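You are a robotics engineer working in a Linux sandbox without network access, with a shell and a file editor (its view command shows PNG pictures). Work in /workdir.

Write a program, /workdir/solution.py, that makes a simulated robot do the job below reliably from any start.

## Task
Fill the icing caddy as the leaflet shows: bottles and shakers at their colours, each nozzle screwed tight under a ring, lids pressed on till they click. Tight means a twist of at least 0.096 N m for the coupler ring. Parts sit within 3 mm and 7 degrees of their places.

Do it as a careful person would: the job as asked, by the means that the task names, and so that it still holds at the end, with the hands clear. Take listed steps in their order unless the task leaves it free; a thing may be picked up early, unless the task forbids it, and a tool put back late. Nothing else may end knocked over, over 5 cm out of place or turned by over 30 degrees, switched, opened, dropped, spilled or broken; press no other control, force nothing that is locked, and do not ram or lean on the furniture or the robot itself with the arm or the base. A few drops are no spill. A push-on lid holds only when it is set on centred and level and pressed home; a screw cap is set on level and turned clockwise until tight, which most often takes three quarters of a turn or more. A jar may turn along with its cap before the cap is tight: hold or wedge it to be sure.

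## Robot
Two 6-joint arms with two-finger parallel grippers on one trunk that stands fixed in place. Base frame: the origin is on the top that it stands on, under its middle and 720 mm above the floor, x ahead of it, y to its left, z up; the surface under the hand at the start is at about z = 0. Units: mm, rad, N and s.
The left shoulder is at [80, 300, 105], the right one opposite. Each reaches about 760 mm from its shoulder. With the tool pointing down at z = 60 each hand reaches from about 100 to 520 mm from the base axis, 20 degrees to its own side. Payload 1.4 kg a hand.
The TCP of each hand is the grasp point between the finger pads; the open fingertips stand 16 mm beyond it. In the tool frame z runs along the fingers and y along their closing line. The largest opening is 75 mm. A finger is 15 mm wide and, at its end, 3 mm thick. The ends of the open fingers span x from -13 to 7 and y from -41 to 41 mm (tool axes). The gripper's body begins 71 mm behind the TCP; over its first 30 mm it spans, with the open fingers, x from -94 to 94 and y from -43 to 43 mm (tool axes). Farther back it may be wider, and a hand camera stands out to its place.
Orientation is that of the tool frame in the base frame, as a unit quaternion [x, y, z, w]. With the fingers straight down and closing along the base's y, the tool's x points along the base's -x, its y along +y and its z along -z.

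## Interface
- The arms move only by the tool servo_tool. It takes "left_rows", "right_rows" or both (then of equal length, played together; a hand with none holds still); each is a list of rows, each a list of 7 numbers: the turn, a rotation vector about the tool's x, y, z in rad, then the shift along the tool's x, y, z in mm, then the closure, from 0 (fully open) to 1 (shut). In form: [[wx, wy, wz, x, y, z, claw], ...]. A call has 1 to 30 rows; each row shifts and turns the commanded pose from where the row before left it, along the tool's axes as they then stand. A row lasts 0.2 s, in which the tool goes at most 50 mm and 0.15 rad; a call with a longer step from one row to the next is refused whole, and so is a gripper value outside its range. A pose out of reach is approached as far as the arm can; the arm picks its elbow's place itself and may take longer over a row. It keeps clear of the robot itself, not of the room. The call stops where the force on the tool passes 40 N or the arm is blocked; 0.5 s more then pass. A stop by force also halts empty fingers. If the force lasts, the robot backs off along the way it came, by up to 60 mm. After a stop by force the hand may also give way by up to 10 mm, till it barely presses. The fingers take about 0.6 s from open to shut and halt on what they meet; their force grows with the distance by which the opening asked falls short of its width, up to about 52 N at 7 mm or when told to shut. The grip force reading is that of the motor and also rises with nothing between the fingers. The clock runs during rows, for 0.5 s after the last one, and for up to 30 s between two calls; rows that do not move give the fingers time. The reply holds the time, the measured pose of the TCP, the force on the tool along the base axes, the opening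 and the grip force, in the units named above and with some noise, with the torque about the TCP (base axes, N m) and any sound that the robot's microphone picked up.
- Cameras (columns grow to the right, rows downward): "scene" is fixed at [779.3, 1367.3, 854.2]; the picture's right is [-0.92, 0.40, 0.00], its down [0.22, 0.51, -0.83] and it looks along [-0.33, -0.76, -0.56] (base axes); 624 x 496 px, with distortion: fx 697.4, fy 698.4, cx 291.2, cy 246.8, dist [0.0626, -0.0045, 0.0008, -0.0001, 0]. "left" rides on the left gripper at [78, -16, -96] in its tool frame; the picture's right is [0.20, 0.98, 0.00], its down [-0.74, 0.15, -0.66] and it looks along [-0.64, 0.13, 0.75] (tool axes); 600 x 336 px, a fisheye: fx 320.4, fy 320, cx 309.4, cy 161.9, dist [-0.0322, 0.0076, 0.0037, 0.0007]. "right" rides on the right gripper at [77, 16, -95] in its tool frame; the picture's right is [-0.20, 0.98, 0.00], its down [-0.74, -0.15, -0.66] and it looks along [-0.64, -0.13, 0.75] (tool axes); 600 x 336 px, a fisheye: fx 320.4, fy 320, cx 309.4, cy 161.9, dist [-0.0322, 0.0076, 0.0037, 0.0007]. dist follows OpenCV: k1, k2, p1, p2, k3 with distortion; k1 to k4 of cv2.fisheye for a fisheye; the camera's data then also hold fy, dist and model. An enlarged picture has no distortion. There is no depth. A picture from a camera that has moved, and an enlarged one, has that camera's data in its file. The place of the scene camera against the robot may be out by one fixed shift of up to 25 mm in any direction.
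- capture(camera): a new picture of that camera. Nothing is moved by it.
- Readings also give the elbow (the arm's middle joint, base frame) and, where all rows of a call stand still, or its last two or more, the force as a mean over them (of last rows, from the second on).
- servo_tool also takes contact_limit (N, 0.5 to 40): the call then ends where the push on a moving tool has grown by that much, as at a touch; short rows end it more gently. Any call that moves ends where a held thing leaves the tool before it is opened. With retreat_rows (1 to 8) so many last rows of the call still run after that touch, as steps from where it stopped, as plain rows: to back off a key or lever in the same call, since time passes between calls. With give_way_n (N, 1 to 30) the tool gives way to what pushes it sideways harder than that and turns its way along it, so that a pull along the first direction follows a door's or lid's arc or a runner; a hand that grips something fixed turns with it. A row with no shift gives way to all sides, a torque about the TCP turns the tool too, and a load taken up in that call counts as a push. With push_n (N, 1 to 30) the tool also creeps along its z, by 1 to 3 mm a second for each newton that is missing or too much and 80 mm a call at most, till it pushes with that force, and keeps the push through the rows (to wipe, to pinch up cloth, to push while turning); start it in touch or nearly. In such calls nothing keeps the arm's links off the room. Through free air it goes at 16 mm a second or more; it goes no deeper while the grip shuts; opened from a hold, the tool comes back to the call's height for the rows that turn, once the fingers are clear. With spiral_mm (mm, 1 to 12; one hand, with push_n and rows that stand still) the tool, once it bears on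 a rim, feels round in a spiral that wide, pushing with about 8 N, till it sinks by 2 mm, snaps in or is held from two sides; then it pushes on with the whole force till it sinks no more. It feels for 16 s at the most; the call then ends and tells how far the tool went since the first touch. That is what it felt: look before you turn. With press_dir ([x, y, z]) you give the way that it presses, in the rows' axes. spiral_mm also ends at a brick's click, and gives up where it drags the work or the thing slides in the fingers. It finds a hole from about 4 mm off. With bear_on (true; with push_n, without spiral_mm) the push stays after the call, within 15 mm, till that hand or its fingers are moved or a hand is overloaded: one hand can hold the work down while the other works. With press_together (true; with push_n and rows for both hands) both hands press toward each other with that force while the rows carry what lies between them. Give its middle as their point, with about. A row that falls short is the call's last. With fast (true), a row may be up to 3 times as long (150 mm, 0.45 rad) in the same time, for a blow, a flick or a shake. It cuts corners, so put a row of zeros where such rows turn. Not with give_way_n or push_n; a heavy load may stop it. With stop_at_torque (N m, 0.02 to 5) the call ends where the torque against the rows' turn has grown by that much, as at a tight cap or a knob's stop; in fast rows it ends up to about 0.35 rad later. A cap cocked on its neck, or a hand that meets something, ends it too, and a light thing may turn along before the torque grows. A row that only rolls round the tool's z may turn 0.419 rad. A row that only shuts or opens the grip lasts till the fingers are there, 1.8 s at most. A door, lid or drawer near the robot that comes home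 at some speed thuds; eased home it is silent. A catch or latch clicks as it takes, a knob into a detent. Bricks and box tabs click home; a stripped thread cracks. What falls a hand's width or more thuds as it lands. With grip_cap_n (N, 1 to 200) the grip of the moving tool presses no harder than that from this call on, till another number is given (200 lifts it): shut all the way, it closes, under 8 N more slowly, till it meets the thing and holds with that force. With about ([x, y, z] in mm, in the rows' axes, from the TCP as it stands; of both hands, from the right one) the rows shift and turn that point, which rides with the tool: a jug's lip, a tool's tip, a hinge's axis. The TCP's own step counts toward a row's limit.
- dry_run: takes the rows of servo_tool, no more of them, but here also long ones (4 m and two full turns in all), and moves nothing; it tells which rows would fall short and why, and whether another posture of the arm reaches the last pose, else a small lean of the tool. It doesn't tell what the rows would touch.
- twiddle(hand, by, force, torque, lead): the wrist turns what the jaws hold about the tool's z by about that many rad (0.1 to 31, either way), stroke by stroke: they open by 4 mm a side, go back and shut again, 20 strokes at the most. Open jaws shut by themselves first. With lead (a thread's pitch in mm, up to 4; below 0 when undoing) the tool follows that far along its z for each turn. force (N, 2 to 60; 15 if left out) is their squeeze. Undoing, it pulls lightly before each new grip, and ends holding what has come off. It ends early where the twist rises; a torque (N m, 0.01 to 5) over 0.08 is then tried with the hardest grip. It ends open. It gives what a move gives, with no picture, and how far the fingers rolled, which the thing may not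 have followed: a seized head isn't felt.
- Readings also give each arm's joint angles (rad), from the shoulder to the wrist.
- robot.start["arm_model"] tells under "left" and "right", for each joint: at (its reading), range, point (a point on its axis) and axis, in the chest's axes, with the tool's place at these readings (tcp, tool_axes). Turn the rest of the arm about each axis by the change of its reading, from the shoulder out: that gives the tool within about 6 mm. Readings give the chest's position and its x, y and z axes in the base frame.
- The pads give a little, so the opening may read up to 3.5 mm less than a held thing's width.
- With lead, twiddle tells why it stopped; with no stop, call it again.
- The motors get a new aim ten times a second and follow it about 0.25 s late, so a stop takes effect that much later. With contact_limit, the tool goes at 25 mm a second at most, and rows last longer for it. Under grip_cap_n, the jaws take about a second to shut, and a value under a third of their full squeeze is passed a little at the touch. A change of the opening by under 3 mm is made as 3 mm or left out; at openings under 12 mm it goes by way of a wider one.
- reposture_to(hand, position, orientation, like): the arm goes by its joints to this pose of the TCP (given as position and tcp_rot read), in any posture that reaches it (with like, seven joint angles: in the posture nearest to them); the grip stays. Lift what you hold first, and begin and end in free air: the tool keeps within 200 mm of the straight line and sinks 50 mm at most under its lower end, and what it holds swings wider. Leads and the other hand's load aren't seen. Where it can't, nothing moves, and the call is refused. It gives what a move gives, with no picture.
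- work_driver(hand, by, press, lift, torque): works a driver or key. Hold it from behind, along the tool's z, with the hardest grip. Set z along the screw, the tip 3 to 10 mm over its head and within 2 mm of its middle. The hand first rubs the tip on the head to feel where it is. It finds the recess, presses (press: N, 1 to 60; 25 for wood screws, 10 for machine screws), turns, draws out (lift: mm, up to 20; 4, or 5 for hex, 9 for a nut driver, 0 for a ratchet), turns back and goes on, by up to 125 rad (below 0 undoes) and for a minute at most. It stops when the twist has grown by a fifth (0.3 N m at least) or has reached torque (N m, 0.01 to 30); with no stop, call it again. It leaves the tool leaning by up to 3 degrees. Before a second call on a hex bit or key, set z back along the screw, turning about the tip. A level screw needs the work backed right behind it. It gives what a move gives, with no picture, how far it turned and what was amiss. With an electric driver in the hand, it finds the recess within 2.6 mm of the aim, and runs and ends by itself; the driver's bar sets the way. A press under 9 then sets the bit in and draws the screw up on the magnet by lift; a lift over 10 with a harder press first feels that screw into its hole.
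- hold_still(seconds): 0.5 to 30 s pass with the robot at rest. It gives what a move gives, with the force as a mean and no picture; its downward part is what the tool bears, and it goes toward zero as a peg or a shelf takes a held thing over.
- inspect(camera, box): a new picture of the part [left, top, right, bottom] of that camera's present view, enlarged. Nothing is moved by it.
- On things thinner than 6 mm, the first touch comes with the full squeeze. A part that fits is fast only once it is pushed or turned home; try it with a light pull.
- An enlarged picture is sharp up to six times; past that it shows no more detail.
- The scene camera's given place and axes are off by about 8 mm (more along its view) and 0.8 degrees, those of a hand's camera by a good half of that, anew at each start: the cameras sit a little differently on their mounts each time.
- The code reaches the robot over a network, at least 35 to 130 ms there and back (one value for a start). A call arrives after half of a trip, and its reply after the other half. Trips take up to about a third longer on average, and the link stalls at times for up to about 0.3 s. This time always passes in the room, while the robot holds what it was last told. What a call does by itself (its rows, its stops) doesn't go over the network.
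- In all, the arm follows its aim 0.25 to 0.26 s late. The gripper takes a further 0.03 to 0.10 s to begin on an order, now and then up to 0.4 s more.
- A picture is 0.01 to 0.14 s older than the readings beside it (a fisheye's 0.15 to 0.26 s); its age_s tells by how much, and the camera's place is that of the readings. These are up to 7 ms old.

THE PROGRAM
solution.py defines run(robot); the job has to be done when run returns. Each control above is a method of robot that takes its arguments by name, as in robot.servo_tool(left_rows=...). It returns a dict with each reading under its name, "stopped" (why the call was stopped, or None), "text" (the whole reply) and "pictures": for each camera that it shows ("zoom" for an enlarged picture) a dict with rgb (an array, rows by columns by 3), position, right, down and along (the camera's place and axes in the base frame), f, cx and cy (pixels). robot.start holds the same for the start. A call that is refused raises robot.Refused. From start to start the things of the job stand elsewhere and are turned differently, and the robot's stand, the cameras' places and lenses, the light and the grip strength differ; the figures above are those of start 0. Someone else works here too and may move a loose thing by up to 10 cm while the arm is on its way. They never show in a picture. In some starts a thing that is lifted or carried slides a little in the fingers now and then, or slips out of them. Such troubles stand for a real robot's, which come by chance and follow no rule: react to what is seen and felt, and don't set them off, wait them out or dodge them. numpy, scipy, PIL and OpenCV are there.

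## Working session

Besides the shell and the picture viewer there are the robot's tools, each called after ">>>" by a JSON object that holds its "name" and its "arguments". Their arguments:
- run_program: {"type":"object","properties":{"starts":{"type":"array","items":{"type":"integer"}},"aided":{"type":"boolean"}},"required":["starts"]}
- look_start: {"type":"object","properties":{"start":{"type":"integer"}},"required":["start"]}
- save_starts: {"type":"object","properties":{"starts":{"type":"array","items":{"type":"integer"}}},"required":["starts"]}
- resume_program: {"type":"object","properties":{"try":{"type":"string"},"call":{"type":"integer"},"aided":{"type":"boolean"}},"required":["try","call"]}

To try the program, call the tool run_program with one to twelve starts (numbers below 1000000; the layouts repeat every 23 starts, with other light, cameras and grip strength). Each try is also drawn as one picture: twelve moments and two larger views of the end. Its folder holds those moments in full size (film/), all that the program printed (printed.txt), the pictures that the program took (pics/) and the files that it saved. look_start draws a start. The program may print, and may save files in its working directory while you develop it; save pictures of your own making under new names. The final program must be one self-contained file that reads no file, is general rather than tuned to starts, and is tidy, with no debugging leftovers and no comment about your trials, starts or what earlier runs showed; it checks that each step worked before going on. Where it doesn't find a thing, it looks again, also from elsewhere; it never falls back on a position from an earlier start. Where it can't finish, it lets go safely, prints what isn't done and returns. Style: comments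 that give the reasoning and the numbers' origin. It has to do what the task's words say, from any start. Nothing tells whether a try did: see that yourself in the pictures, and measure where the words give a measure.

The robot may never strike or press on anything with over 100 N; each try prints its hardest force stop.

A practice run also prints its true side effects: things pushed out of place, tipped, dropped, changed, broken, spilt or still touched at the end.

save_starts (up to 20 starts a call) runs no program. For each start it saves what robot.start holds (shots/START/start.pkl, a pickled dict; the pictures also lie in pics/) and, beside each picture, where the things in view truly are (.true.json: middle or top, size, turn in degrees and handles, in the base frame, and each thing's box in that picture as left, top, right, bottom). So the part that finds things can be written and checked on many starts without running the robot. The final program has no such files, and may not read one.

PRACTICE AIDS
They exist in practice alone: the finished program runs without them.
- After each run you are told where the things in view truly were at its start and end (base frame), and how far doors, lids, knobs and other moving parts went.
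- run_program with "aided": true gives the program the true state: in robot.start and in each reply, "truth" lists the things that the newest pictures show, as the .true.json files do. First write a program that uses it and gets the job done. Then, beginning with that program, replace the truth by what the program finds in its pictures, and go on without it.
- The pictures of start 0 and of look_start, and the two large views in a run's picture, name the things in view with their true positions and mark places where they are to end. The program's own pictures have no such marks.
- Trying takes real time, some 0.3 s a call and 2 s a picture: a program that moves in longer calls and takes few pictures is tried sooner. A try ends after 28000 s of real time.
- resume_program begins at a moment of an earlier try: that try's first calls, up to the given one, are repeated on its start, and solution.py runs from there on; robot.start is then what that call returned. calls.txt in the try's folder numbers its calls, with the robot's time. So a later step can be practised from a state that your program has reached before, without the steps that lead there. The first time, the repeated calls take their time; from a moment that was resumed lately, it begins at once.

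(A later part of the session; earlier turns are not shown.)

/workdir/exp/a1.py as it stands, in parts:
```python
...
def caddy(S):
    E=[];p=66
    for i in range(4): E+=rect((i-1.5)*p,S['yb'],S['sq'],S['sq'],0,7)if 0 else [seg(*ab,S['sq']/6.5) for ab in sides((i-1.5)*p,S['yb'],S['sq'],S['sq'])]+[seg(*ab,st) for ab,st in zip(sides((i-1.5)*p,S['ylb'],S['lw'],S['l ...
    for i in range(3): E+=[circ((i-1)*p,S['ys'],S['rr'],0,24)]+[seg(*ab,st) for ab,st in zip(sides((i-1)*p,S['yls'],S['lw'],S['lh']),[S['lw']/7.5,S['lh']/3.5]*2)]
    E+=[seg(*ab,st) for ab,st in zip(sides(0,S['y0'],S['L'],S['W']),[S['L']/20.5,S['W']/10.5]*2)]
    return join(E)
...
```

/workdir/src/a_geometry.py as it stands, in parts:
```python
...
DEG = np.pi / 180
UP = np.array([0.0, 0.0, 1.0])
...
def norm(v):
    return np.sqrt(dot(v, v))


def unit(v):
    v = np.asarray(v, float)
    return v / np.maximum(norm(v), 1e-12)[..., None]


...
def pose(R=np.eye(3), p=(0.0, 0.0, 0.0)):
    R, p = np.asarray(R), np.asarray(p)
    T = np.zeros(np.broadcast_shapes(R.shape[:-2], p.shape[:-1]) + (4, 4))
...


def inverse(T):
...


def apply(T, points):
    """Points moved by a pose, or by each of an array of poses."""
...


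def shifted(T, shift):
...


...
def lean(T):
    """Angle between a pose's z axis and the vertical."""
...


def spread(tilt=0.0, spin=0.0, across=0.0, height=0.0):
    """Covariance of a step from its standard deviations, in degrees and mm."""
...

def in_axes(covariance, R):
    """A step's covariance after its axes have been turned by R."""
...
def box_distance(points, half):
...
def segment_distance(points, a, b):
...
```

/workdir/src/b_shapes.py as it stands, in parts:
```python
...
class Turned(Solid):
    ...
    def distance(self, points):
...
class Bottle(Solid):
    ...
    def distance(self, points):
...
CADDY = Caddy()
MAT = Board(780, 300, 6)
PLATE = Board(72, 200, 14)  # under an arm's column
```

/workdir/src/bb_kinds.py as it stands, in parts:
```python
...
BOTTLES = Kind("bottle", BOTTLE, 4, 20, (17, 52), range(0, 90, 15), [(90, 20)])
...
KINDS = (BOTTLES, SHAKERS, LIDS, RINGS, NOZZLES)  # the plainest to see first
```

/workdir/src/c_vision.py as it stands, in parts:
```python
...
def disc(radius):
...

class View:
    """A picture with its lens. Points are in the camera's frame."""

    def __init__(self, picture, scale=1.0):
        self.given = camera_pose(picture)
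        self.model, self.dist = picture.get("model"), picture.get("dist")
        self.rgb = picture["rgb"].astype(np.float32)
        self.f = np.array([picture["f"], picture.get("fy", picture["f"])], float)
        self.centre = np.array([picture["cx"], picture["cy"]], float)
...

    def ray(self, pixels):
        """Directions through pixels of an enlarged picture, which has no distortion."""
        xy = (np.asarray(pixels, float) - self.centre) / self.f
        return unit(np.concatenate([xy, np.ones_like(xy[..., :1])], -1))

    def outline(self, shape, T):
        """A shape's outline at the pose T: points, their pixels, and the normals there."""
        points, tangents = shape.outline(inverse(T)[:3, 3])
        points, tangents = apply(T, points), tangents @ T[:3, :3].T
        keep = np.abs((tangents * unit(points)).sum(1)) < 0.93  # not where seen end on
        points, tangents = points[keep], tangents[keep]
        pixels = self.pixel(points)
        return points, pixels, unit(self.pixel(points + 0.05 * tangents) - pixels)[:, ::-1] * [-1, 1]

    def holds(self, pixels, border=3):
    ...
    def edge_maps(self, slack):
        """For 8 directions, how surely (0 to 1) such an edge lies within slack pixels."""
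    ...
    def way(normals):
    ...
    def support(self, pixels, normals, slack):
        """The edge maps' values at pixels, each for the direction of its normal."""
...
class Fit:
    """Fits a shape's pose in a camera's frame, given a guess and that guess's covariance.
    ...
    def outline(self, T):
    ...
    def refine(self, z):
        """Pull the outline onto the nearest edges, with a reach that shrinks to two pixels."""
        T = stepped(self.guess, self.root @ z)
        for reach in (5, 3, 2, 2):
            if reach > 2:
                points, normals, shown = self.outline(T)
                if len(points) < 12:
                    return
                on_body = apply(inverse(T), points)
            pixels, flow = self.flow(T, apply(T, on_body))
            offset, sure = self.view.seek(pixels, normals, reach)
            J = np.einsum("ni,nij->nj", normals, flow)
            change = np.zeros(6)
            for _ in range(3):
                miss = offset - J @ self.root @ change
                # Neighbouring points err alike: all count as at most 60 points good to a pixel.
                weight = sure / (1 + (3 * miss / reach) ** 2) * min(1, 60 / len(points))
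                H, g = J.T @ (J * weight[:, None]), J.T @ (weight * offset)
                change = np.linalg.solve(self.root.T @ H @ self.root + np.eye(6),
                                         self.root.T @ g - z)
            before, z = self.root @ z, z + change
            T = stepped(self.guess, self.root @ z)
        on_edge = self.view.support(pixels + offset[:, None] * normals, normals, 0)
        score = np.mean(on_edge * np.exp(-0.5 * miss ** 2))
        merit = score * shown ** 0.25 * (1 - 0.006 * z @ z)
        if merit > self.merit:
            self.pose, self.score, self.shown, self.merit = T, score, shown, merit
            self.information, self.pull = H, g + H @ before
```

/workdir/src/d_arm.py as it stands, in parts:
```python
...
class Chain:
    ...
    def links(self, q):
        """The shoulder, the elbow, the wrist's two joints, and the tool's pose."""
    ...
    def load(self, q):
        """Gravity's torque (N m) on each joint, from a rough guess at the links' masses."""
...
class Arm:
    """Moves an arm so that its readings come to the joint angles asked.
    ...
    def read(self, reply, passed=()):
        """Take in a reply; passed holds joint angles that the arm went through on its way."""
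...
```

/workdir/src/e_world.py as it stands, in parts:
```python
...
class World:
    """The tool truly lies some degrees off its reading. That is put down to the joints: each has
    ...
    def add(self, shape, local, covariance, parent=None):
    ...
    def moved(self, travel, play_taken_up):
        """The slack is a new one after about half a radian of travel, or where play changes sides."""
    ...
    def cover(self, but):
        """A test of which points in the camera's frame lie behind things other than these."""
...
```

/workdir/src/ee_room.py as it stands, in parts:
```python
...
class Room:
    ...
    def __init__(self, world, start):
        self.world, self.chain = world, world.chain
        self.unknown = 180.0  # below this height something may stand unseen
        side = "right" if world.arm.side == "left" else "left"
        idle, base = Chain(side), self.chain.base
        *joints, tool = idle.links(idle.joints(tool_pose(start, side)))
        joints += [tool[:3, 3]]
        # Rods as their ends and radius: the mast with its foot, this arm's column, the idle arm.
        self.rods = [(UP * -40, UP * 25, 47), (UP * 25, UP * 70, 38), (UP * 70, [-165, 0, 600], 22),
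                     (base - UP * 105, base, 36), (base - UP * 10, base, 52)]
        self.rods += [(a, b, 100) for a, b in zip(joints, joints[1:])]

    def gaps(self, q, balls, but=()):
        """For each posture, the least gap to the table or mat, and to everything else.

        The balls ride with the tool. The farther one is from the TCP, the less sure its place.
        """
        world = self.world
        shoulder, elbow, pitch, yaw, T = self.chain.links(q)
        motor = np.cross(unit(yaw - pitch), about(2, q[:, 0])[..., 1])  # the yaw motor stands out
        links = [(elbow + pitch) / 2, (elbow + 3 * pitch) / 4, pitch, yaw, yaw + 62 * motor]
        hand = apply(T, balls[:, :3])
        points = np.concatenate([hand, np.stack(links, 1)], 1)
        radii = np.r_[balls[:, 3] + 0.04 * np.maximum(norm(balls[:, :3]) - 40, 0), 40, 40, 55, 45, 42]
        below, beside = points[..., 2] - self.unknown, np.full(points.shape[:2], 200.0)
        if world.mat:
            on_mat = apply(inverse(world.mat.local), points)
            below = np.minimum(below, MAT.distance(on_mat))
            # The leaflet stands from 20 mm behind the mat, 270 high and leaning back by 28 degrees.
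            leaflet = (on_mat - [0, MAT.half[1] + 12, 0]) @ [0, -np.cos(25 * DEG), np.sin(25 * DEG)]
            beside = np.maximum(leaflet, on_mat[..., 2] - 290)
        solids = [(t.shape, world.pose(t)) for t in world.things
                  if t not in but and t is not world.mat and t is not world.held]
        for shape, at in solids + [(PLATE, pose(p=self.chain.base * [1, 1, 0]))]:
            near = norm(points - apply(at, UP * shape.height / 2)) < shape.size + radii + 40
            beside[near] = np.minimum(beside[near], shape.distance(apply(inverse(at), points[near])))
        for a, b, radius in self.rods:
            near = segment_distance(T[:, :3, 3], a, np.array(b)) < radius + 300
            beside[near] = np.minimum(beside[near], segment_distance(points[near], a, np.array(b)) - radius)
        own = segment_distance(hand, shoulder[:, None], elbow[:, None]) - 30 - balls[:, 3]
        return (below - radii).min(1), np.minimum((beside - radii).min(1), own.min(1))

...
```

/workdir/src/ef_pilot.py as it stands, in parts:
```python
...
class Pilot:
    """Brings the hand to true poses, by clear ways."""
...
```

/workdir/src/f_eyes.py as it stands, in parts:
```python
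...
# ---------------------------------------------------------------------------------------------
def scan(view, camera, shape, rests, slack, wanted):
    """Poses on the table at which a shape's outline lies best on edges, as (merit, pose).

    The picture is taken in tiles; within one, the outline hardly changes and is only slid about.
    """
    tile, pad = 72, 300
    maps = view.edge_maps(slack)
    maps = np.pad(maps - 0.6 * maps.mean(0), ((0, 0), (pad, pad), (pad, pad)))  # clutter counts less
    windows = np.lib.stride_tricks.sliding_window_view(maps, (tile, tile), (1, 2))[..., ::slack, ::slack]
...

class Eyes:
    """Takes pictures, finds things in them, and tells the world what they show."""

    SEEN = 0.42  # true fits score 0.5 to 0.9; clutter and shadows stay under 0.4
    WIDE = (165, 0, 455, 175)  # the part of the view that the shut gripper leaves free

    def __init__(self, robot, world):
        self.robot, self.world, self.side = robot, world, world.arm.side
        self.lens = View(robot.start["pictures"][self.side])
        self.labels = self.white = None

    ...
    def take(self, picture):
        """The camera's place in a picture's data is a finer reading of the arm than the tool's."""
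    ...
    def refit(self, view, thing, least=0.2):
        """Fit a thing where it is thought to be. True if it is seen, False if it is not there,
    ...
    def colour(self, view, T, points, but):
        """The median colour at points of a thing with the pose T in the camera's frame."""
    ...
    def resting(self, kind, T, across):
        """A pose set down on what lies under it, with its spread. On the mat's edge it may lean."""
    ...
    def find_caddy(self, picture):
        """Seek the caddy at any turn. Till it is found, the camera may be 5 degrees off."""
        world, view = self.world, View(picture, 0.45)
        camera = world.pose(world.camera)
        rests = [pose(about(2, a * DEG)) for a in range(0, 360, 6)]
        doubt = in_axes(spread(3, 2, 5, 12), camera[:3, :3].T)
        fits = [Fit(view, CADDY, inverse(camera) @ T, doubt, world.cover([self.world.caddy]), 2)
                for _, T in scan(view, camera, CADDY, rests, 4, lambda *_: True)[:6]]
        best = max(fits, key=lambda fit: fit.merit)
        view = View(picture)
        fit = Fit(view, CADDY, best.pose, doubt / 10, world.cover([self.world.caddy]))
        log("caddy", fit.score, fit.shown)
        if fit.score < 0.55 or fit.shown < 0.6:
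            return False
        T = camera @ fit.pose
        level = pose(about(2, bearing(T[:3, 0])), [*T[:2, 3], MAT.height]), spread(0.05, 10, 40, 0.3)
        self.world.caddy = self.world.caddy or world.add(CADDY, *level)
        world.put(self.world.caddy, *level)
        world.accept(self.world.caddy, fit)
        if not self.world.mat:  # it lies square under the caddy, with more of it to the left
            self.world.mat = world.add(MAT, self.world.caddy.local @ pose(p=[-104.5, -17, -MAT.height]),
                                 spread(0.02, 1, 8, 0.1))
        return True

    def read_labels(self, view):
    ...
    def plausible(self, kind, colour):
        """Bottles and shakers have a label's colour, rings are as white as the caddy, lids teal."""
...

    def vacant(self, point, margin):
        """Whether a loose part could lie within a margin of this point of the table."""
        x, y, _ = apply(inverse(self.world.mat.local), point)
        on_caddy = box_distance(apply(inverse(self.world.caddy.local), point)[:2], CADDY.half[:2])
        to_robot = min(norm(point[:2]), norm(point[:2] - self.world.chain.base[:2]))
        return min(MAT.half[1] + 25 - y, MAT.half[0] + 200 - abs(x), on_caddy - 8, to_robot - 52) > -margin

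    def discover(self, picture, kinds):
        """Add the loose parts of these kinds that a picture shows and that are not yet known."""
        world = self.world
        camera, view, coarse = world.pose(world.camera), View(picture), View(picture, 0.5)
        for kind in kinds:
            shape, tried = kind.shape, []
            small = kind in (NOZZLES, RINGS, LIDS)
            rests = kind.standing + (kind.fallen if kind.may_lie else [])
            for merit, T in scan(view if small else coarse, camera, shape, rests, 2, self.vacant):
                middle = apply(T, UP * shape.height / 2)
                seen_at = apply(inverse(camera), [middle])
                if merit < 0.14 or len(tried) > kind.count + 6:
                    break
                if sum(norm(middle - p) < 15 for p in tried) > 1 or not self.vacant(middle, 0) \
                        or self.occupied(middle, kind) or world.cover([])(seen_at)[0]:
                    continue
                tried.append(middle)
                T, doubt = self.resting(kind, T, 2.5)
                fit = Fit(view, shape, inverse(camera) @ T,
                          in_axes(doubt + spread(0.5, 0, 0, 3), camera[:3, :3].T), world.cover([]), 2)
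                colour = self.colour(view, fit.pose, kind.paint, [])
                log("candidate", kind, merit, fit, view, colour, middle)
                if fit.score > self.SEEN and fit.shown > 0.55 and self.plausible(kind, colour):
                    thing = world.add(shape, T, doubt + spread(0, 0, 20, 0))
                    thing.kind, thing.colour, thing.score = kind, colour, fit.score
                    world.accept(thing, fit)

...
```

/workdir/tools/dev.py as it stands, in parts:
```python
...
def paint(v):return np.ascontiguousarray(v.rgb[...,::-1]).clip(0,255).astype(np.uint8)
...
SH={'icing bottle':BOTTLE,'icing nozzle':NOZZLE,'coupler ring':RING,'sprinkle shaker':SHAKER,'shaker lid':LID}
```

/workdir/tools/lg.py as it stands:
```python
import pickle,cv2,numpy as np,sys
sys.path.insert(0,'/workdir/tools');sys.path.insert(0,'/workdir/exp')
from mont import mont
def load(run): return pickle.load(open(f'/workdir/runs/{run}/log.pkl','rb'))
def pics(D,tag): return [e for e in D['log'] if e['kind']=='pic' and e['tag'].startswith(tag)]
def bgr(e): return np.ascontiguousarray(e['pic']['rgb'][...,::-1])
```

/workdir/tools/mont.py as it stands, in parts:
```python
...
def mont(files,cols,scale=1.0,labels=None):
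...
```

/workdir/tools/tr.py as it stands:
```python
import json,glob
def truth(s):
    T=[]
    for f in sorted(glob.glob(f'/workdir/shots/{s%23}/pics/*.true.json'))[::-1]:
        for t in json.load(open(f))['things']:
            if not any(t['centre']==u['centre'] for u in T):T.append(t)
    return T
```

View /workdir/v/a.png

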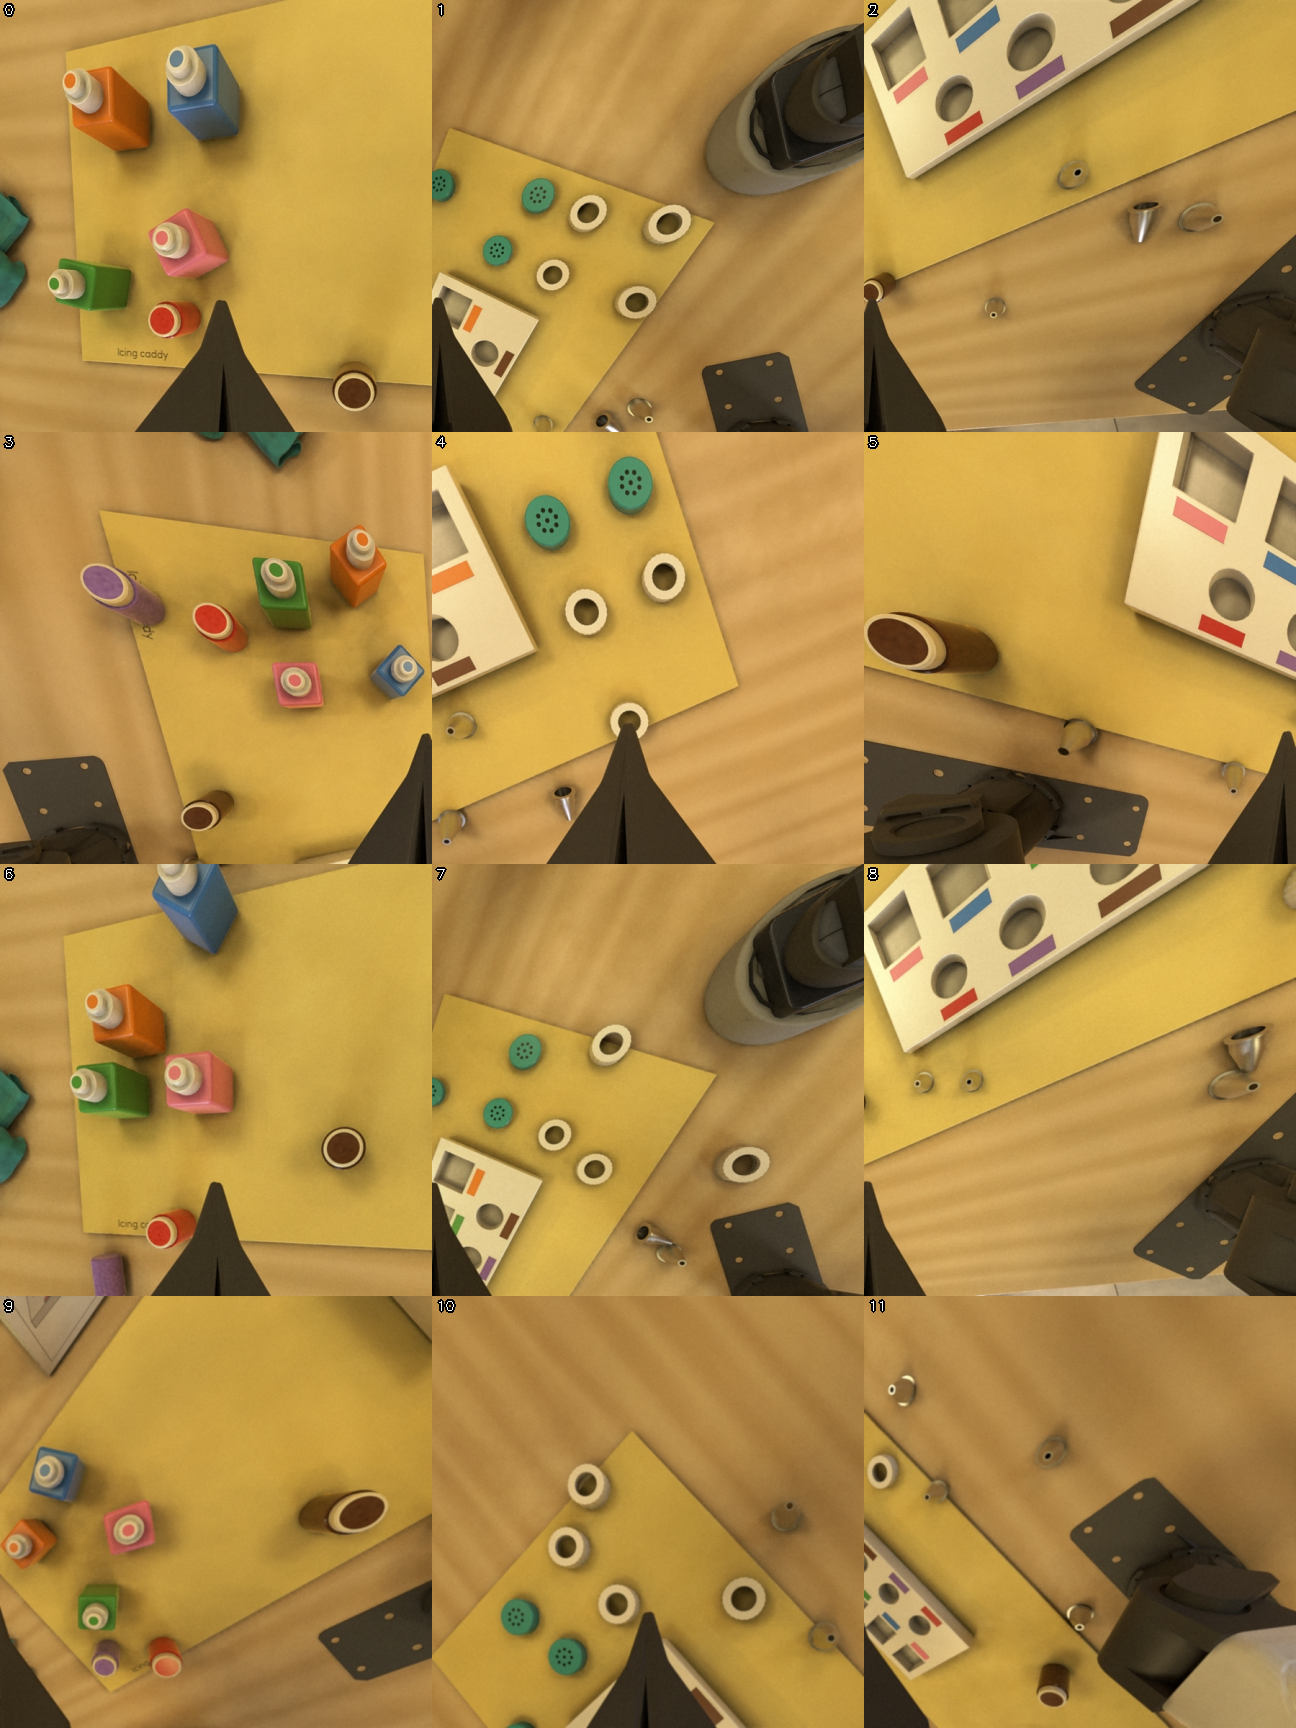

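```bash
cd /workdir && python3 - <<'EOF'
p='/workdir/src/c_vision.py';s=open(p).read()
s=s.replace('''class View:''','''def all_round(support, ways):
    """The mean of an outline's support, which is low unless its edges show in every direction.
    So a long straight edge, which suits one side of any shape, earns little."""
    groups = np.equal.outer(range(4), ways // 2).astype(np.float32)
    counts = groups.sum(1)
    means = np.tensordot(groups / np.maximum(counts, 1)[:, None], support, 1)
    weights = np.sqrt(counts) / np.sqrt(counts).sum()
    return np.exp(np.tensordot(weights, np.log(means + 0.05), 1)) - 0.05


class View:''')
s=s.replace("score = np.mean(on_edge * np.exp(-0.5 * miss ** 2))","score = all_round(on_edge * np.exp(-0.5 * miss ** 2), self.view.way(normals))")
open(p,'w').write(s)

p='/workdir/src/f_eyes.py';s=open(p).read()
old=s[s.index("def scan("):s.index("class Eyes")]
new='''def scan(view, camera, shape, rests, slack, tiles, size):
    """Poses on the table at which a shape's outline lies best on edges, as (merit, pose).

    Within a tile of the picture the outline hardly changes, so it is only slid about there.
    """
    pad = 300
    maps = np.pad(view.edge_maps(slack), ((0, 0), (pad, pad), (pad, pad)))
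    windows = np.lib.stride_tricks.sliding_window_view(maps, (size, size), (1, 2))[..., ::slack, ::slack]
    to_camera, middle, found = inverse(camera), UP * shape.height / 2, []

    def placed(rest, pixel):
        centre = apply(rest, middle)
        return shifted(rest, view.meets(camera, pixel, centre[2] + MAT.height) - centre)

    for centre, rest in itertools.product(tiles, rests):
        _, pixels, normals = view.outline(shape, to_camera @ placed(rest, centre))
        every = 1 + len(pixels) // 90
        x, y = np.clip(np.round(pixels[::every]).astype(int) + pad - size // 2,
                       0, view.size + 2 * pad - size).T
        ways = view.way(normals[::every])
        merit = all_round(windows[ways, y, x], ways)
        row, column = np.unravel_index(merit.argmax(), merit.shape)
        found.append((merit.max(), rest, np.add(centre, np.array([column, row]) * slack - size // 2)))
    found.sort(key=lambda f: -f[0])
    return [(merit, placed(rest, pixel)) for merit, rest, pixel in found[:8]]


'''
s=s.replace(old,new)
s=s.replace('''scan(view, camera, CADDY, rests, 4, lambda *_: True)[:6]]''','''scan(view, camera, CADDY, rests, 4, tiles, 68)[:6]]''')
s=s.replace('''        doubt = in_axes(spread(3, 2, 5, 12)''','''        tiles = itertools.product(*(range(34, n, 68) for n in view.size))
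        doubt = in_axes(spread(3, 2, 5, 12)''')
old=s[s.index("    def discover("):]
new='''    def marks(self, view):
        """Pixels round which edges run every way and which no known thing accounts for."""
        world = self.world
        camera = world.pose(world.camera)
        free = np.ones(view.rgb.shape[:2], np.float32)
        for thing in world.things + [world.hand]:
            pixels = view.outline(thing.shape, inverse(camera) @ world.pose(thing))[1]
            if thing is not world.mat and view.holds(pixels).any():
                hull = cv2.convexHull(np.clip(pixels, -3000, 3000).astype(np.int32))
                cv2.fillConvexPoly(free, hull, 0)
        maps = view.edge_maps(0) * cv2.erode(free, disc(3))
        busy = np.min([cv2.GaussianBlur(a + b, (0, 0), 9) for a, b in zip(maps[::2], maps[1::2])], 0)
        rows, columns = np.nonzero((busy == cv2.dilate(busy, disc(12))) & (busy > 0.012))
        return np.c_[columns, rows][np.argsort(-busy[rows, columns])]

    def guesses(self, view, mark, kinds):
        """What may lie at a mark, as (fit, kind), the best first."""
        world, found = self.world, []
        camera = world.pose(world.camera)
        scale = view.f[0] / norm(view.meets(camera, mark, 20) - camera[:3, 3])  # pixels a mm
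        for kind in kinds:
            for rests in (kind.standing, kind.fallen):
                slack, size = (3 if kind is BOTTLES else 2), int(1.7 * scale * kind.shape.size)
                for merit, T in scan(view, camera, kind.shape, rests, slack, [mark], size)[:2]:
                    found.append((merit, kind, T))
        fits = []
        for merit, kind, T in sorted(found, key=lambda f: -f[0]):
            if merit > 0.12 and len(fits) < 7 and not self.occupied(apply(T, UP * kind.shape.height / 2), kind):
                T, doubt = self.resting(kind, T, 2.5)
                fit = Fit(view, kind.shape, inverse(camera) @ T,
                          in_axes(doubt + spread(0.5, 0, 0, 3), camera[:3, :3].T), world.cover([]), 2)
                fit.colour = self.colour(view, fit.pose, kind.paint, [])
                fit.scan = merit
                if fit.shown > 0.55 and self.plausible(kind, fit.colour):
                    fits.append((fit, kind))
        return sorted(fits, key=lambda f: -f[0].score)

    def occupied(self, point, kind):
        world = self.world
        return any(t.shape.distance(apply(inverse(world.pose(t)), point)) < kind.foot - 6
                   for t in world.things if t.kind)
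'''
s=s.replace(old,new)
open(p,'w').write(s)
p='/workdir/src/c_vision.py';s=open(p).read()
old=s[s.index("    def ray("):s.index("    def outline(self, shape, T)")]
new='''    def meets(self, camera, pixel, height):
        """Where the ray through a pixel of an enlarged picture comes down to a height."""
        ray = camera[:3, :3] @ unit(np.r_[(pixel - self.centre) / self.f, 1])
        return camera[:3, 3] + ray * (height - camera[2, 3]) / min(ray[2], -0.1)

'''
s=s.replace(old,new);open(p,'w').write(s)
EOF
cat > exp/h5.py <<'EOF'
exec(open('tools/dev.py').read())
def log(*a):pass
ROWS=[]
for s in map(int,sys.argv[1:]):
    D=load(f'012_start{s}');rb=types.SimpleNamespace(start=D['start']);arm=Arm(rb,D['side']);W=World(arm,D['start']);Y=Eyes(rb,W)
    def at(e):
        q=arm.q;Y.take(e['pic']);W.moved(np.abs(q-arm.q).sum(),np.abs(arm.play-e['play']));arm.play,arm.opening=e['play'],e['opening'];W.hand.shape.opening=arm.opening;return e['pic']
    Y.refit(View(at(pics(D,'fingers')[0])),W.hand)
    for e in pics(D,'caddy'):ok=Y.find_caddy(at(e))
    Y.read_labels(View(e['pic']));T=truth(s);t0=time.time();n=0
    if not Y.labels:print('no labels');continue
    for k,e in enumerate(pics(D,'survey')[:7]):
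        v=View(at(e));Y.refit(v,W.caddy);Y.refit(v,W.mat,.1);cam=W.pose(W.camera)
        for m in Y.marks(v):
            p=v.meets(cam,m,20)
            if not Y.vacant(p,15) or W.cover([W.mat])(apply(inverse(cam),[p]))[0]:continue
            G=Y.guesses(v,m,KINDS);n+=1
            u=min(T,key=lambda u:segment_distance(np.array(u['centre']),cam[:3,3],v.meets(cam,m,0)));d=segment_distance(np.array(u['centre']),cam[:3,3],v.meets(cam,m,0))
            isT=d<SH[u['name']].size
            R=[(kd.name,int(lean(cam@f.pose)/DEG),round(float(f.score),2),round(float(f.scan),2),bool(kd.shape is SH[u['name']] and norm(apply(cam@f.pose,UP*kd.shape.height/2)-u['centre'])<12 and abs(lean(cam@f.pose)/DEG-u['tilt'])<25)) for f,kd in G]
            ROWS.append((s,k,m,u['name'][-6:] if isT else None,u['tilt'],R))
    print(s,n,time.time()-t0)
pickle.dump(ROWS,open('exp/h5_%s.pkl'%sys.argv[1],'wb'))
EOF
export OPENBLAS_NUM_THREADS=1; (python3 exp/h5.py 0 2 5 & python3 exp/h5.py 7 14 18; wait) 2>&1 | tail -20
cat > exp/h6.py <<'EOF'
import pickle,numpy as np,collections
R=pickle.load(open('exp/h5_0.pkl','rb'))+pickle.load(open('exp/h5_7.pkl','rb'))
D=collections.defaultdict(list);F=collections.defaultdict(list)
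for s,k,m,name,tilt,G in R:
    good=[g for g in G if g[4]];bad=[g for g in G if not g[4]]
    if name:D[name,tilt>45].append((good[0][2] if good else 0,bad[0][2] if bad else 0,bad[0][:2] if bad else None,good[0][3] if good else 0))
    elif bad:F[bad[0][0],bad[0][1]>45].append(bad[0][2])
for k,v in D.items():
    g=np.array([a[0] for a in v]);print(k,len(v),'none',(g==0).sum(),'true q',np.quantile(g[g>0],[0,.1,.5,.9]).round(2) if g.any() else '', 'scan',np.quantile([a[3] for a in v if a[3]] or [0],[0,.1,.5]).round(2),'beaten',[(a[0],a[1],a[2]) for a in v if a[1]>max(a[0],.35)][:8])
for k,v in F.items():print('false',k,len(v),sorted(v)[-6:])
EOF
python3 exp/h6.py
```

```text
Still running in the background as job /tmp/bash_jobs.1000/4244723a75f1 (pid 2963).
```

```bash
cat /tmp/bash_jobs.1000/4244723a75f1/stdout /tmp/bash_jobs.1000/4244723a75f1/stderr; top -bn1 | head -12; ls -la /workdir/exp/h5*
```

```text
top - 13:12:57 up  1:30,  0 users,  load average: 2.07, 1.79, 1.03
Tasks: 86 total, 3 running, 83 sleep, 0 d-sleep, 0 stopped, 0 zombie
%Cpu(s): 92.7 us,  7.3 sy,  0.0 ni,  0.0 id,  0.0 wa,  0.0 hi,  0.0 si,  0.0 st 
MiB Mem :   3984.7 total,   2973.8 free,    835.2 used,    397.1 buff/cache     
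MiB Swap:      0.0 total,      0.0 free,      0.0 used.   3149.5 avail Mem 

  PID USER      PR  NI    VIRT    RES    SHR S  %CPU  %MEM     TIME+ COMMAND
 2970 agent     20   0  613552 289976  56532 R  98.2   7.1   9:39.32 python3.13
 2969 agent     20   0  661840 349808  56576 R  93.3   8.6   9:39.25 python3.13
  440 root      20   0   26588  20976   5648 S   4.9   0.5   0:31.69 python3.13
    1 root      10 -10   65532  13500  10128 S   0.0   0.3   0:20.23 process_a+
    2 root      20   0       0      0      0 S   0.0   0.0   0:00.00 kthreadd
-rw-r--r-- 1 agent agent 1580 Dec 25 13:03 /workdir/exp/h5.py
```

```bash
kill -- -$(cat /tmp/bash_jobs.1000/4244723a75f1/pid); cd /workdir && cat > exp/h7.py <<'EOF'
exec(open('tools/dev.py').read())
def log(*a):pass
ims=[]
for s in (0,7):
    D=load(f'012_start{s}');rb=types.SimpleNamespace(start=D['start']);arm=Arm(rb,D['side']);W=World(arm,D['start']);Y=Eyes(rb,W)
    def at(e):
        q=arm.q;Y.take(e['pic']);W.moved(np.abs(q-arm.q).sum(),np.abs(arm.play-e['play']));arm.play,arm.opening=e['play'],e['opening'];W.hand.shape.opening=arm.opening;return e['pic']
    Y.refit(View(at(pics(D,'fingers')[0])),W.hand);t0=time.time()
    for e in pics(D,'caddy'):ok=Y.find_caddy(at(e))
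    print('caddy',time.time()-t0)
    for e in pics(D,'survey')[1:3]:
        v=View(at(e));Y.refit(v,W.caddy);Y.refit(v,W.mat,.1);M=Y.marks(v);o=paint(v)
        mp=v.edge_maps(0);busy=np.min([cv2.GaussianBlur(a + b, (0, 0), 9) for a, b in zip(mp[::2], mp[1::2])], 0)
        for m in M[:40]:cv2.putText(o,'%d'%(busy[m[1],m[0]]*1000),tuple(int(x) for x in m),0,.4,(255,0,0),1)
        print(len(M),v.faint,v.f);ims+=[o,cv2.cvtColor((v.sure*255).astype(np.uint8),cv2.COLOR_GRAY2BGR)]
cv2.imwrite('v/a.png',mont(ims,4,.75))
EOF
export OPENBLAS_NUM_THREADS=1; timeout 100 python3 exp/h7.py
```

```text
caddy 0.8002395629882812
152 1.7887352 [387.6 387.6]
109 1.6633596 [391.4 391.4]
caddy 0.42005109786987305
194 1.6259106 [547.5 547.5]
184 1.6657324 [390.2 390.2]
```

View /workdir/v/a.png

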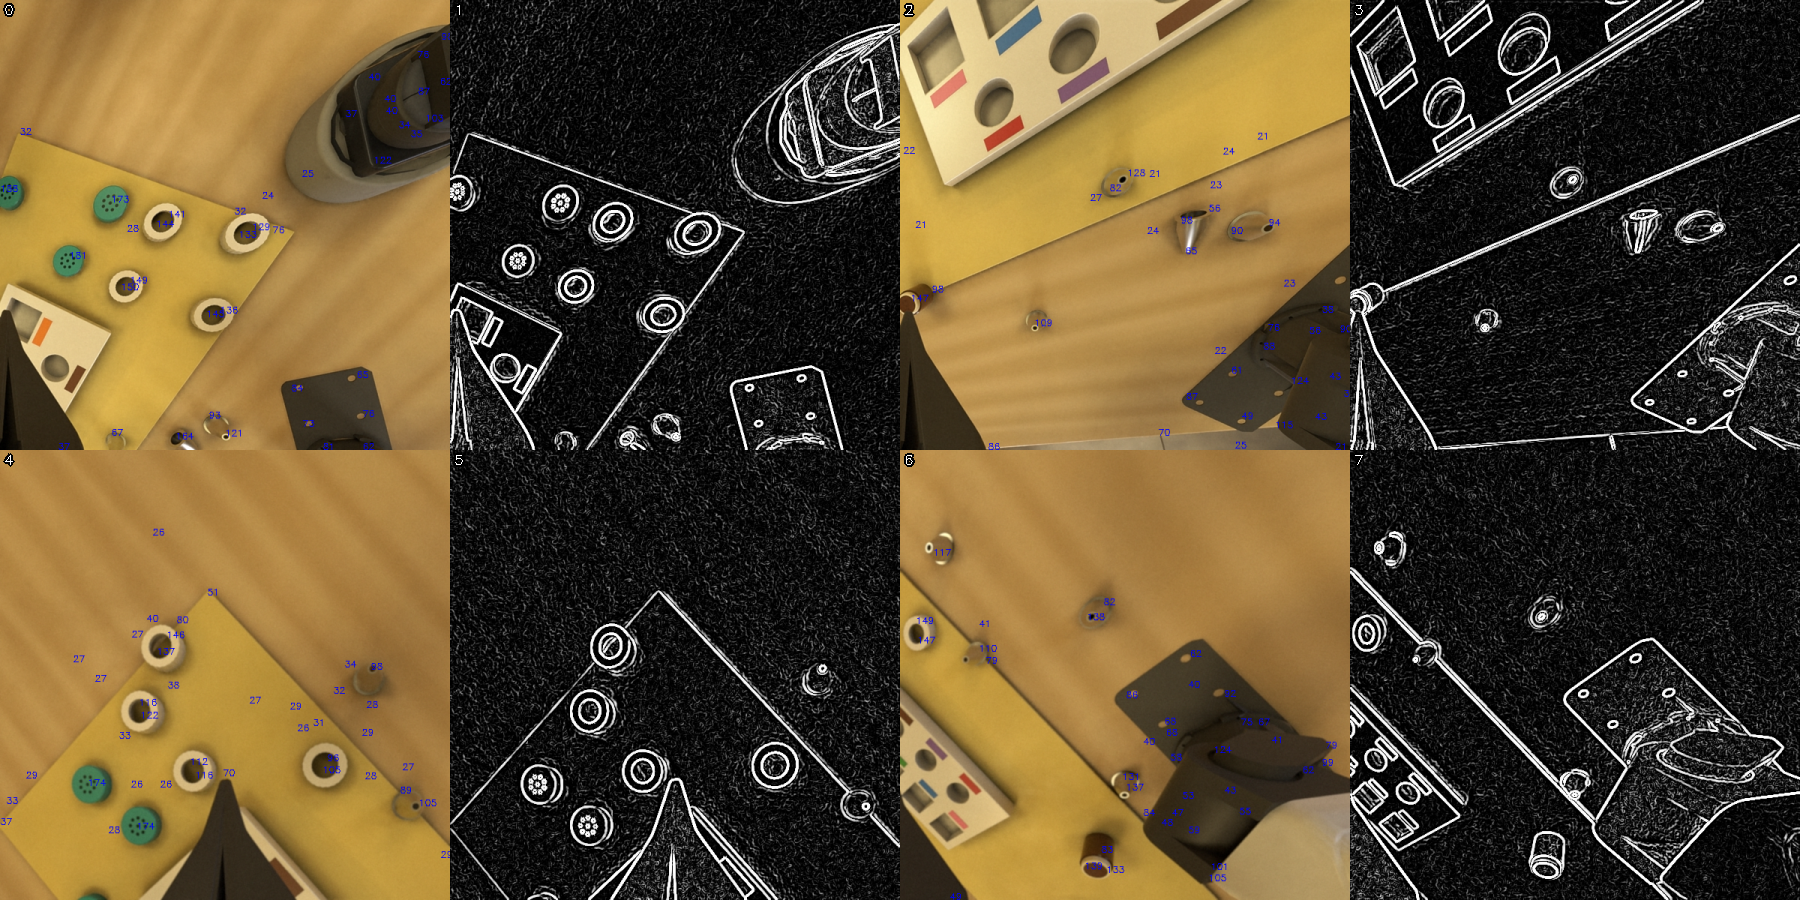

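```bash
cd /workdir && python3 - <<'EOF'
p='/workdir/src/c_vision.py';s=open(p).read()
old=s[s.index("    groups = np.equal"):s.index("class View:")]
s=s.replace(old,'''    groups = np.equal.outer(ways // 2, range(4)).astype(np.float32)
    counts = groups.sum(0)
    means = support @ groups / np.maximum(counts, 1)
    return np.exp(np.log(means + 0.05) @ np.sqrt(counts) / np.sqrt(counts).sum()) - 0.05


''')
open(p,'w').write(s)
p='/workdir/src/f_eyes.py';s=open(p).read()
old=s[s.index("    pad = 300"):s.index("    to_camera, middle, found")]
s=s.replace(old,'''    slides = np.array(list(itertools.product(range(-size // 2, size // 2, slack), repeat=2)))
''')
old=s[s.index("        x, y = np.clip(np.round(pixels[::every])"):s.index("    found.sort(")]
s=s.replace(old,'''        pixels, normals = pixels[::every], normals[::every]
        merit = all_round(view.support(pixels + slides[:, None], normals, slack), view.way(normals))
        found.append((merit.max(), rest, centre + slides[merit.argmax()]))
''')
s=s.replace("every = 1 + len(pixels) // 90","every = 1 + len(pixels) // 80")
s=s.replace("(busy > 0.012)","(busy > 0.05)")
old=s[s.index("    def vacant("):s.index("    def marks(")]
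s=s.replace(old,'''    def vacant(self, points):
        """Whether loose parts could lie at these points of the table."""
        world = self.world
        on_mat, from_base = apply(inverse(world.mat.local), points), points - world.chain.base * [1, 1, 0]
        return ((on_mat[..., 1] < MAT.half[1] + 60) & (MAT.distance(on_mat) < 300) & (norm(from_base) < 800)
                & (box_distance(from_base[..., :2], PLATE.half[:2]) > 0) & (norm(points[..., :2]) > 45)
                & (box_distance(apply(inverse(world.caddy.local), points)[..., :2], CADDY.half[:2]) > 0))

    def in_sight(self, points):
        """Whether neither a thing nor the robot stands between the camera and these points."""
        world = self.world
        camera = world.pose(world.camera)
        sights = np.linspace(camera[:3, 3], points, 20)
        shoulder, elbow, *_ = world.chain.links(world.arm.q)
        gaps = [segment_distance(sights, a, b).min(0) - r for a, b, r in [*self.room.rods, (shoulder, elbow, 40)]]
        return (np.min(gaps, 0) > 0) & ~world.cover([world.mat])(apply(inverse(camera), points))

''')
s=s.replace('''    def __init__(self, robot, world):
        self.robot, self.world, self.side = robot, world, world.arm.side''','''    def __init__(self, robot, pilot):
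        self.robot, self.pilot, self.world, self.room = robot, pilot, pilot.world, pilot.room
        self.side = pilot.arm.side''')
open(p,'w').write(s)
p='/workdir/src/ee_room.py';s=open(p).read()
s=s.replace("(UP * 70, [-165, 0, 600], 22)","(UP * 70, np.array([-165, 0, 600]), 22)").replace("a, np.array(b))","a, b)")
open(p,'w').write(s)
p='exp/h5.py';s=open(p).read()
s=s.replace("Y=Eyes(rb,W)","Y=Eyes(rb,Pilot(W,Room(W,D['start'])))").replace("if not Y.vacant(p,15) or W.cover([W.mat])(apply(inverse(cam),[p]))[0]:continue","if not Y.vacant(p) or not Y.in_sight(p[None])[0]:continue").replace("[:7]","[:5]")
s=s.replace("print(s,n,time.time()-t0)","print(s,n,time.time()-t0,flush=True)")
open(p,'w').write(s)
EOF
export OPENBLAS_NUM_THREADS=1; (timeout 400 python3 exp/h5.py 0 2 5 & timeout 400 python3 exp/h5.py 7 14 18; wait) 2>&1 | tail -20
cat > exp/h6.py <<'EOF'
import pickle,numpy as np,collections
R=pickle.load(open('exp/h5_0.pkl','rb'))+pickle.load(open('exp/h5_7.pkl','rb'))
D=collections.defaultdict(list);F=collections.defaultdict(list)
for s,k,m,name,tilt,G in R:
    good=[g for g in G if g[4]];bad=[g for g in G if not g[4]]
    if name:D[name,tilt>45].append((good[0][2] if good else 0,bad[0][2] if bad else 0,bad[0][:2] if bad else None,good[0][3] if good else 0))
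    elif bad:F[bad[0][0],bad[0][1]>45].append(bad[0][2])
for k,v in D.items():
    g=np.array([a[0] for a in v]);print(k,len(v),'none',(g==0).sum(),'true q',np.quantile(g[g>0],[0,.1,.5,.9]).round(2) if g.any() else '', 'scan',np.quantile([a[3] for a in v if a[3]] or [0],[0,.1,.5]).round(2),'beaten',[(a[0],a[1],a[2]) for a in v if a[1]>max(a[0],.4)][:8])
for k,v in F.items():print('false',k,len(v),sorted(v)[-6:])
EOF
python3 exp/h6.py
```

```text
7 74 28.59389901161194
0 86 33.27108311653137
14 71 30.612717390060425
2 80 36.00497388839722
18 71 32.096973180770874
5 74 33.6477792263031
('bottle', False) 133 none 53 true q [0.58 0.67 0.71 0.78] scan [0.32 0.49 0.68] beaten [(0.68, 0.73, ('lid', 90)), (0, 0.47, ('lid', 90)), (0, 0.49, ('lid', 89)), (0, 0.72, ('bottle', 0)), (0, 0.74, ('bottle', 0)), (0, 0.74, ('bottle', 0)), (0, 0.73, ('bottle', 0)), (0, 0.73, ('bottle', 0))]
('shaker', False) 67 none 20 true q [0.48 0.6  0.71 0.83] scan [0.29 0.5  0.68] beaten [(0, 0.41, ('nozzle', 26)), (0, 0.42, ('shaker', 77)), (0, 0.42, ('shaker', 85)), (0, 0.7, ('shaker', 4)), (0, 0.82, ('shaker', 0)), (0, 0.82, ('shaker', 0)), (0, 0.79, ('shaker', 1)), (0, 0.77, ('shaker', 1))]
('er lid', False) 9 none 3 true q [0.66 0.67 0.7  0.76] scan [0.46 0.52 0.62] beaten [(0.7, 0.76, ('lid', 179)), (0.71, 0.72, ('lid', 179)), (0, 0.75, ('lid', 179)), (0.66, 0.73, ('lid', 179)), (0, 0.6, ('lid', 179)), (0.72, 0.77, ('lid', 178)), (0.8, 0.85, ('lid', 179))]
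('nozzle', True) 9 none 4 true q [0.12 0.16 0.31 0.34] scan [0.19 0.22 0.33] beaten []
('r ring', False) 54 none 10 true q [0.6  0.64 0.78 0.84] scan [0.66 0.7  0.78] beaten [(0, 0.74, ('ring', 0)), (0, 0.74, ('ring', 0)), (0, 0.49, ('ring', 178)), (0, 0.87, ('ring', 0)), (0, 0.87, ('ring', 0)), (0, 0.77, ('ring', 0)), (0, 0.59, ('ring', 0)), (0, 0.59, ('ring', 0))]
('nozzle', False) 58 none 17 true q [0.27 0.34 0.49 0.64] scan [0.15 0.39 0.52] beaten [(0.36, 0.43, ('ring', 97)), (0, 0.46, ('nozzle', 0)), (0, 0.54, ('nozzle', 0))]
('shaker', True) 8 none 4 true q [0.32 0.33 0.48 0.64] scan [0.31 0.31 0.38] beaten [(0, 0.59, ('shaker', 89))]
false ('bottle', False) 3 [0.29, 0.32, 0.71]
false ('nozzle', True) 26 [0.39, 0.39, 0.4, 0.4, 0.43, 0.52]
false ('lid', True) 21 [0.7, 0.72, 0.74, 0.74, 0.75, 0.81]
false ('lid', False) 6 [0.07, 0.56, 0.66, 0.67, 0.71, 0.77]
false ('shaker', True) 11 [0.26, 0.26, 0.31, 0.34, 0.35, 0.56]
false ('nozzle', False) 2 [0.29, 0.35]
false ('ring', True) 27 [0.58, 0.59, 0.59, 0.6, 0.63, 0.65]
false ('bottle', True) 9 [0.25, 0.26, 0.26, 0.28, 0.29, 0.34]
false ('shaker', False) 3 [0.29, 0.72, 0.79]
false ('ring', False) 1 [0.77]
```

```bash
cd /workdir && ls runs/012_start0 runs/012_start0/pics | head -30; du -sh runs; df -h . | tail -1; head -c 900 runs/012_start0/calls.txt; python3 - <<'EOF'
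import pickle
D=pickle.load(open('runs/010_start2/log.pkl','rb'))
D=pickle.load(open('runs/009_start2/log.pkl','rb'))
print([e['text'] for e in D['log'] if e['kind']=='move'][3])
EOF
```

```text
runs/012_start0:
calls.txt
film
film.png
log.pkl
pics
printed.txt
solution.py

runs/012_start0/pics:
000_left.json
000_left.png
000_right.json
000_right.png
000_scene.json
000_scene.png
002_zoom.json
002_zoom.png
005_zoom.json
005_zoom.png
007_zoom.json
007_zoom.png
010_zoom.json
010_zoom.png
012_zoom.json
012_zoom.png
015_zoom.json
015_zoom.png
017_zoom.json
017_zoom.png
616M	runs
/dev/vda        252G  2.2G   79G   3% /
1 1.8 s servo_tool
2 2.0 s inspect
3 6.0 s servo_tool
4 6.2 s inspect
5 8.6 s servo_tool
6 8.7 s inspect
7 11.4 s servo_tool
8 11.5 s inspect
9 15.0 s servo_tool
10 15.1 s inspect
11 17.8 s servo_tool
12 17.9 s inspect
13 19.9 s servo_tool
14 20.0 s inspect
15 22.8 s servo_tool
16 22.9 s inspect
17 26.8 s servo_tool
18 26.9 s inspect
19 30.1 s servo_tool
20 30.1 s inspect
21 34.7 s servo_tool
22 34.8 s inspect
23 37.5 s servo_tool
24 37.6 s inspect
25 40.1 s servo_tool
26 40.2 s inspect
27 43.2 s servo_tool
28 43.3 s inspect
29 45.9 s servo_tool
30 46.0 s inspect
time: 10.3
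left_position: [397.5, 293.2, 112.7]
left_tcp_rot: [-0.003, 1.0, -0.006, -0.005]
left_wrist_force: [0.0, -1.0, -0.2]
left_moment: [0.04, -0.02, 0.01]
left_opening: 74.9
left_grip_force: 0.0
left_joint angles: [0.012, 0.436, 0.0, 1.34, 1.374, 1.559, 0.016]
left_elbow: [192.1, 298.1, 343.9]
right_position: [390.7, -17.4, 353.6]
right_tcp_rot: [0.521, 0.713, 0.458, -0.101]
right_wrist_force: [-1.9, -0.2, -1.5]
right_moment: [0.05, 0.03, 0.03]
right_opening: 0.0
right_grip_force: 36.1
right_joint angles: [0.41, 0.058, 0.0, 1.34, 0.918, 0.972, 1.941]
right_elbow: [92.1, -286.1, 369.0]
right joints allow a turn about the tool's z of: [0.0, -4.014]
chest position: [-0.2, -0.1, 104.9]
chest axes: [[1.0, 0.0, 0.0], [0.0, 1.0, 0.0], [0.0, 0.0, 1.0]]
```

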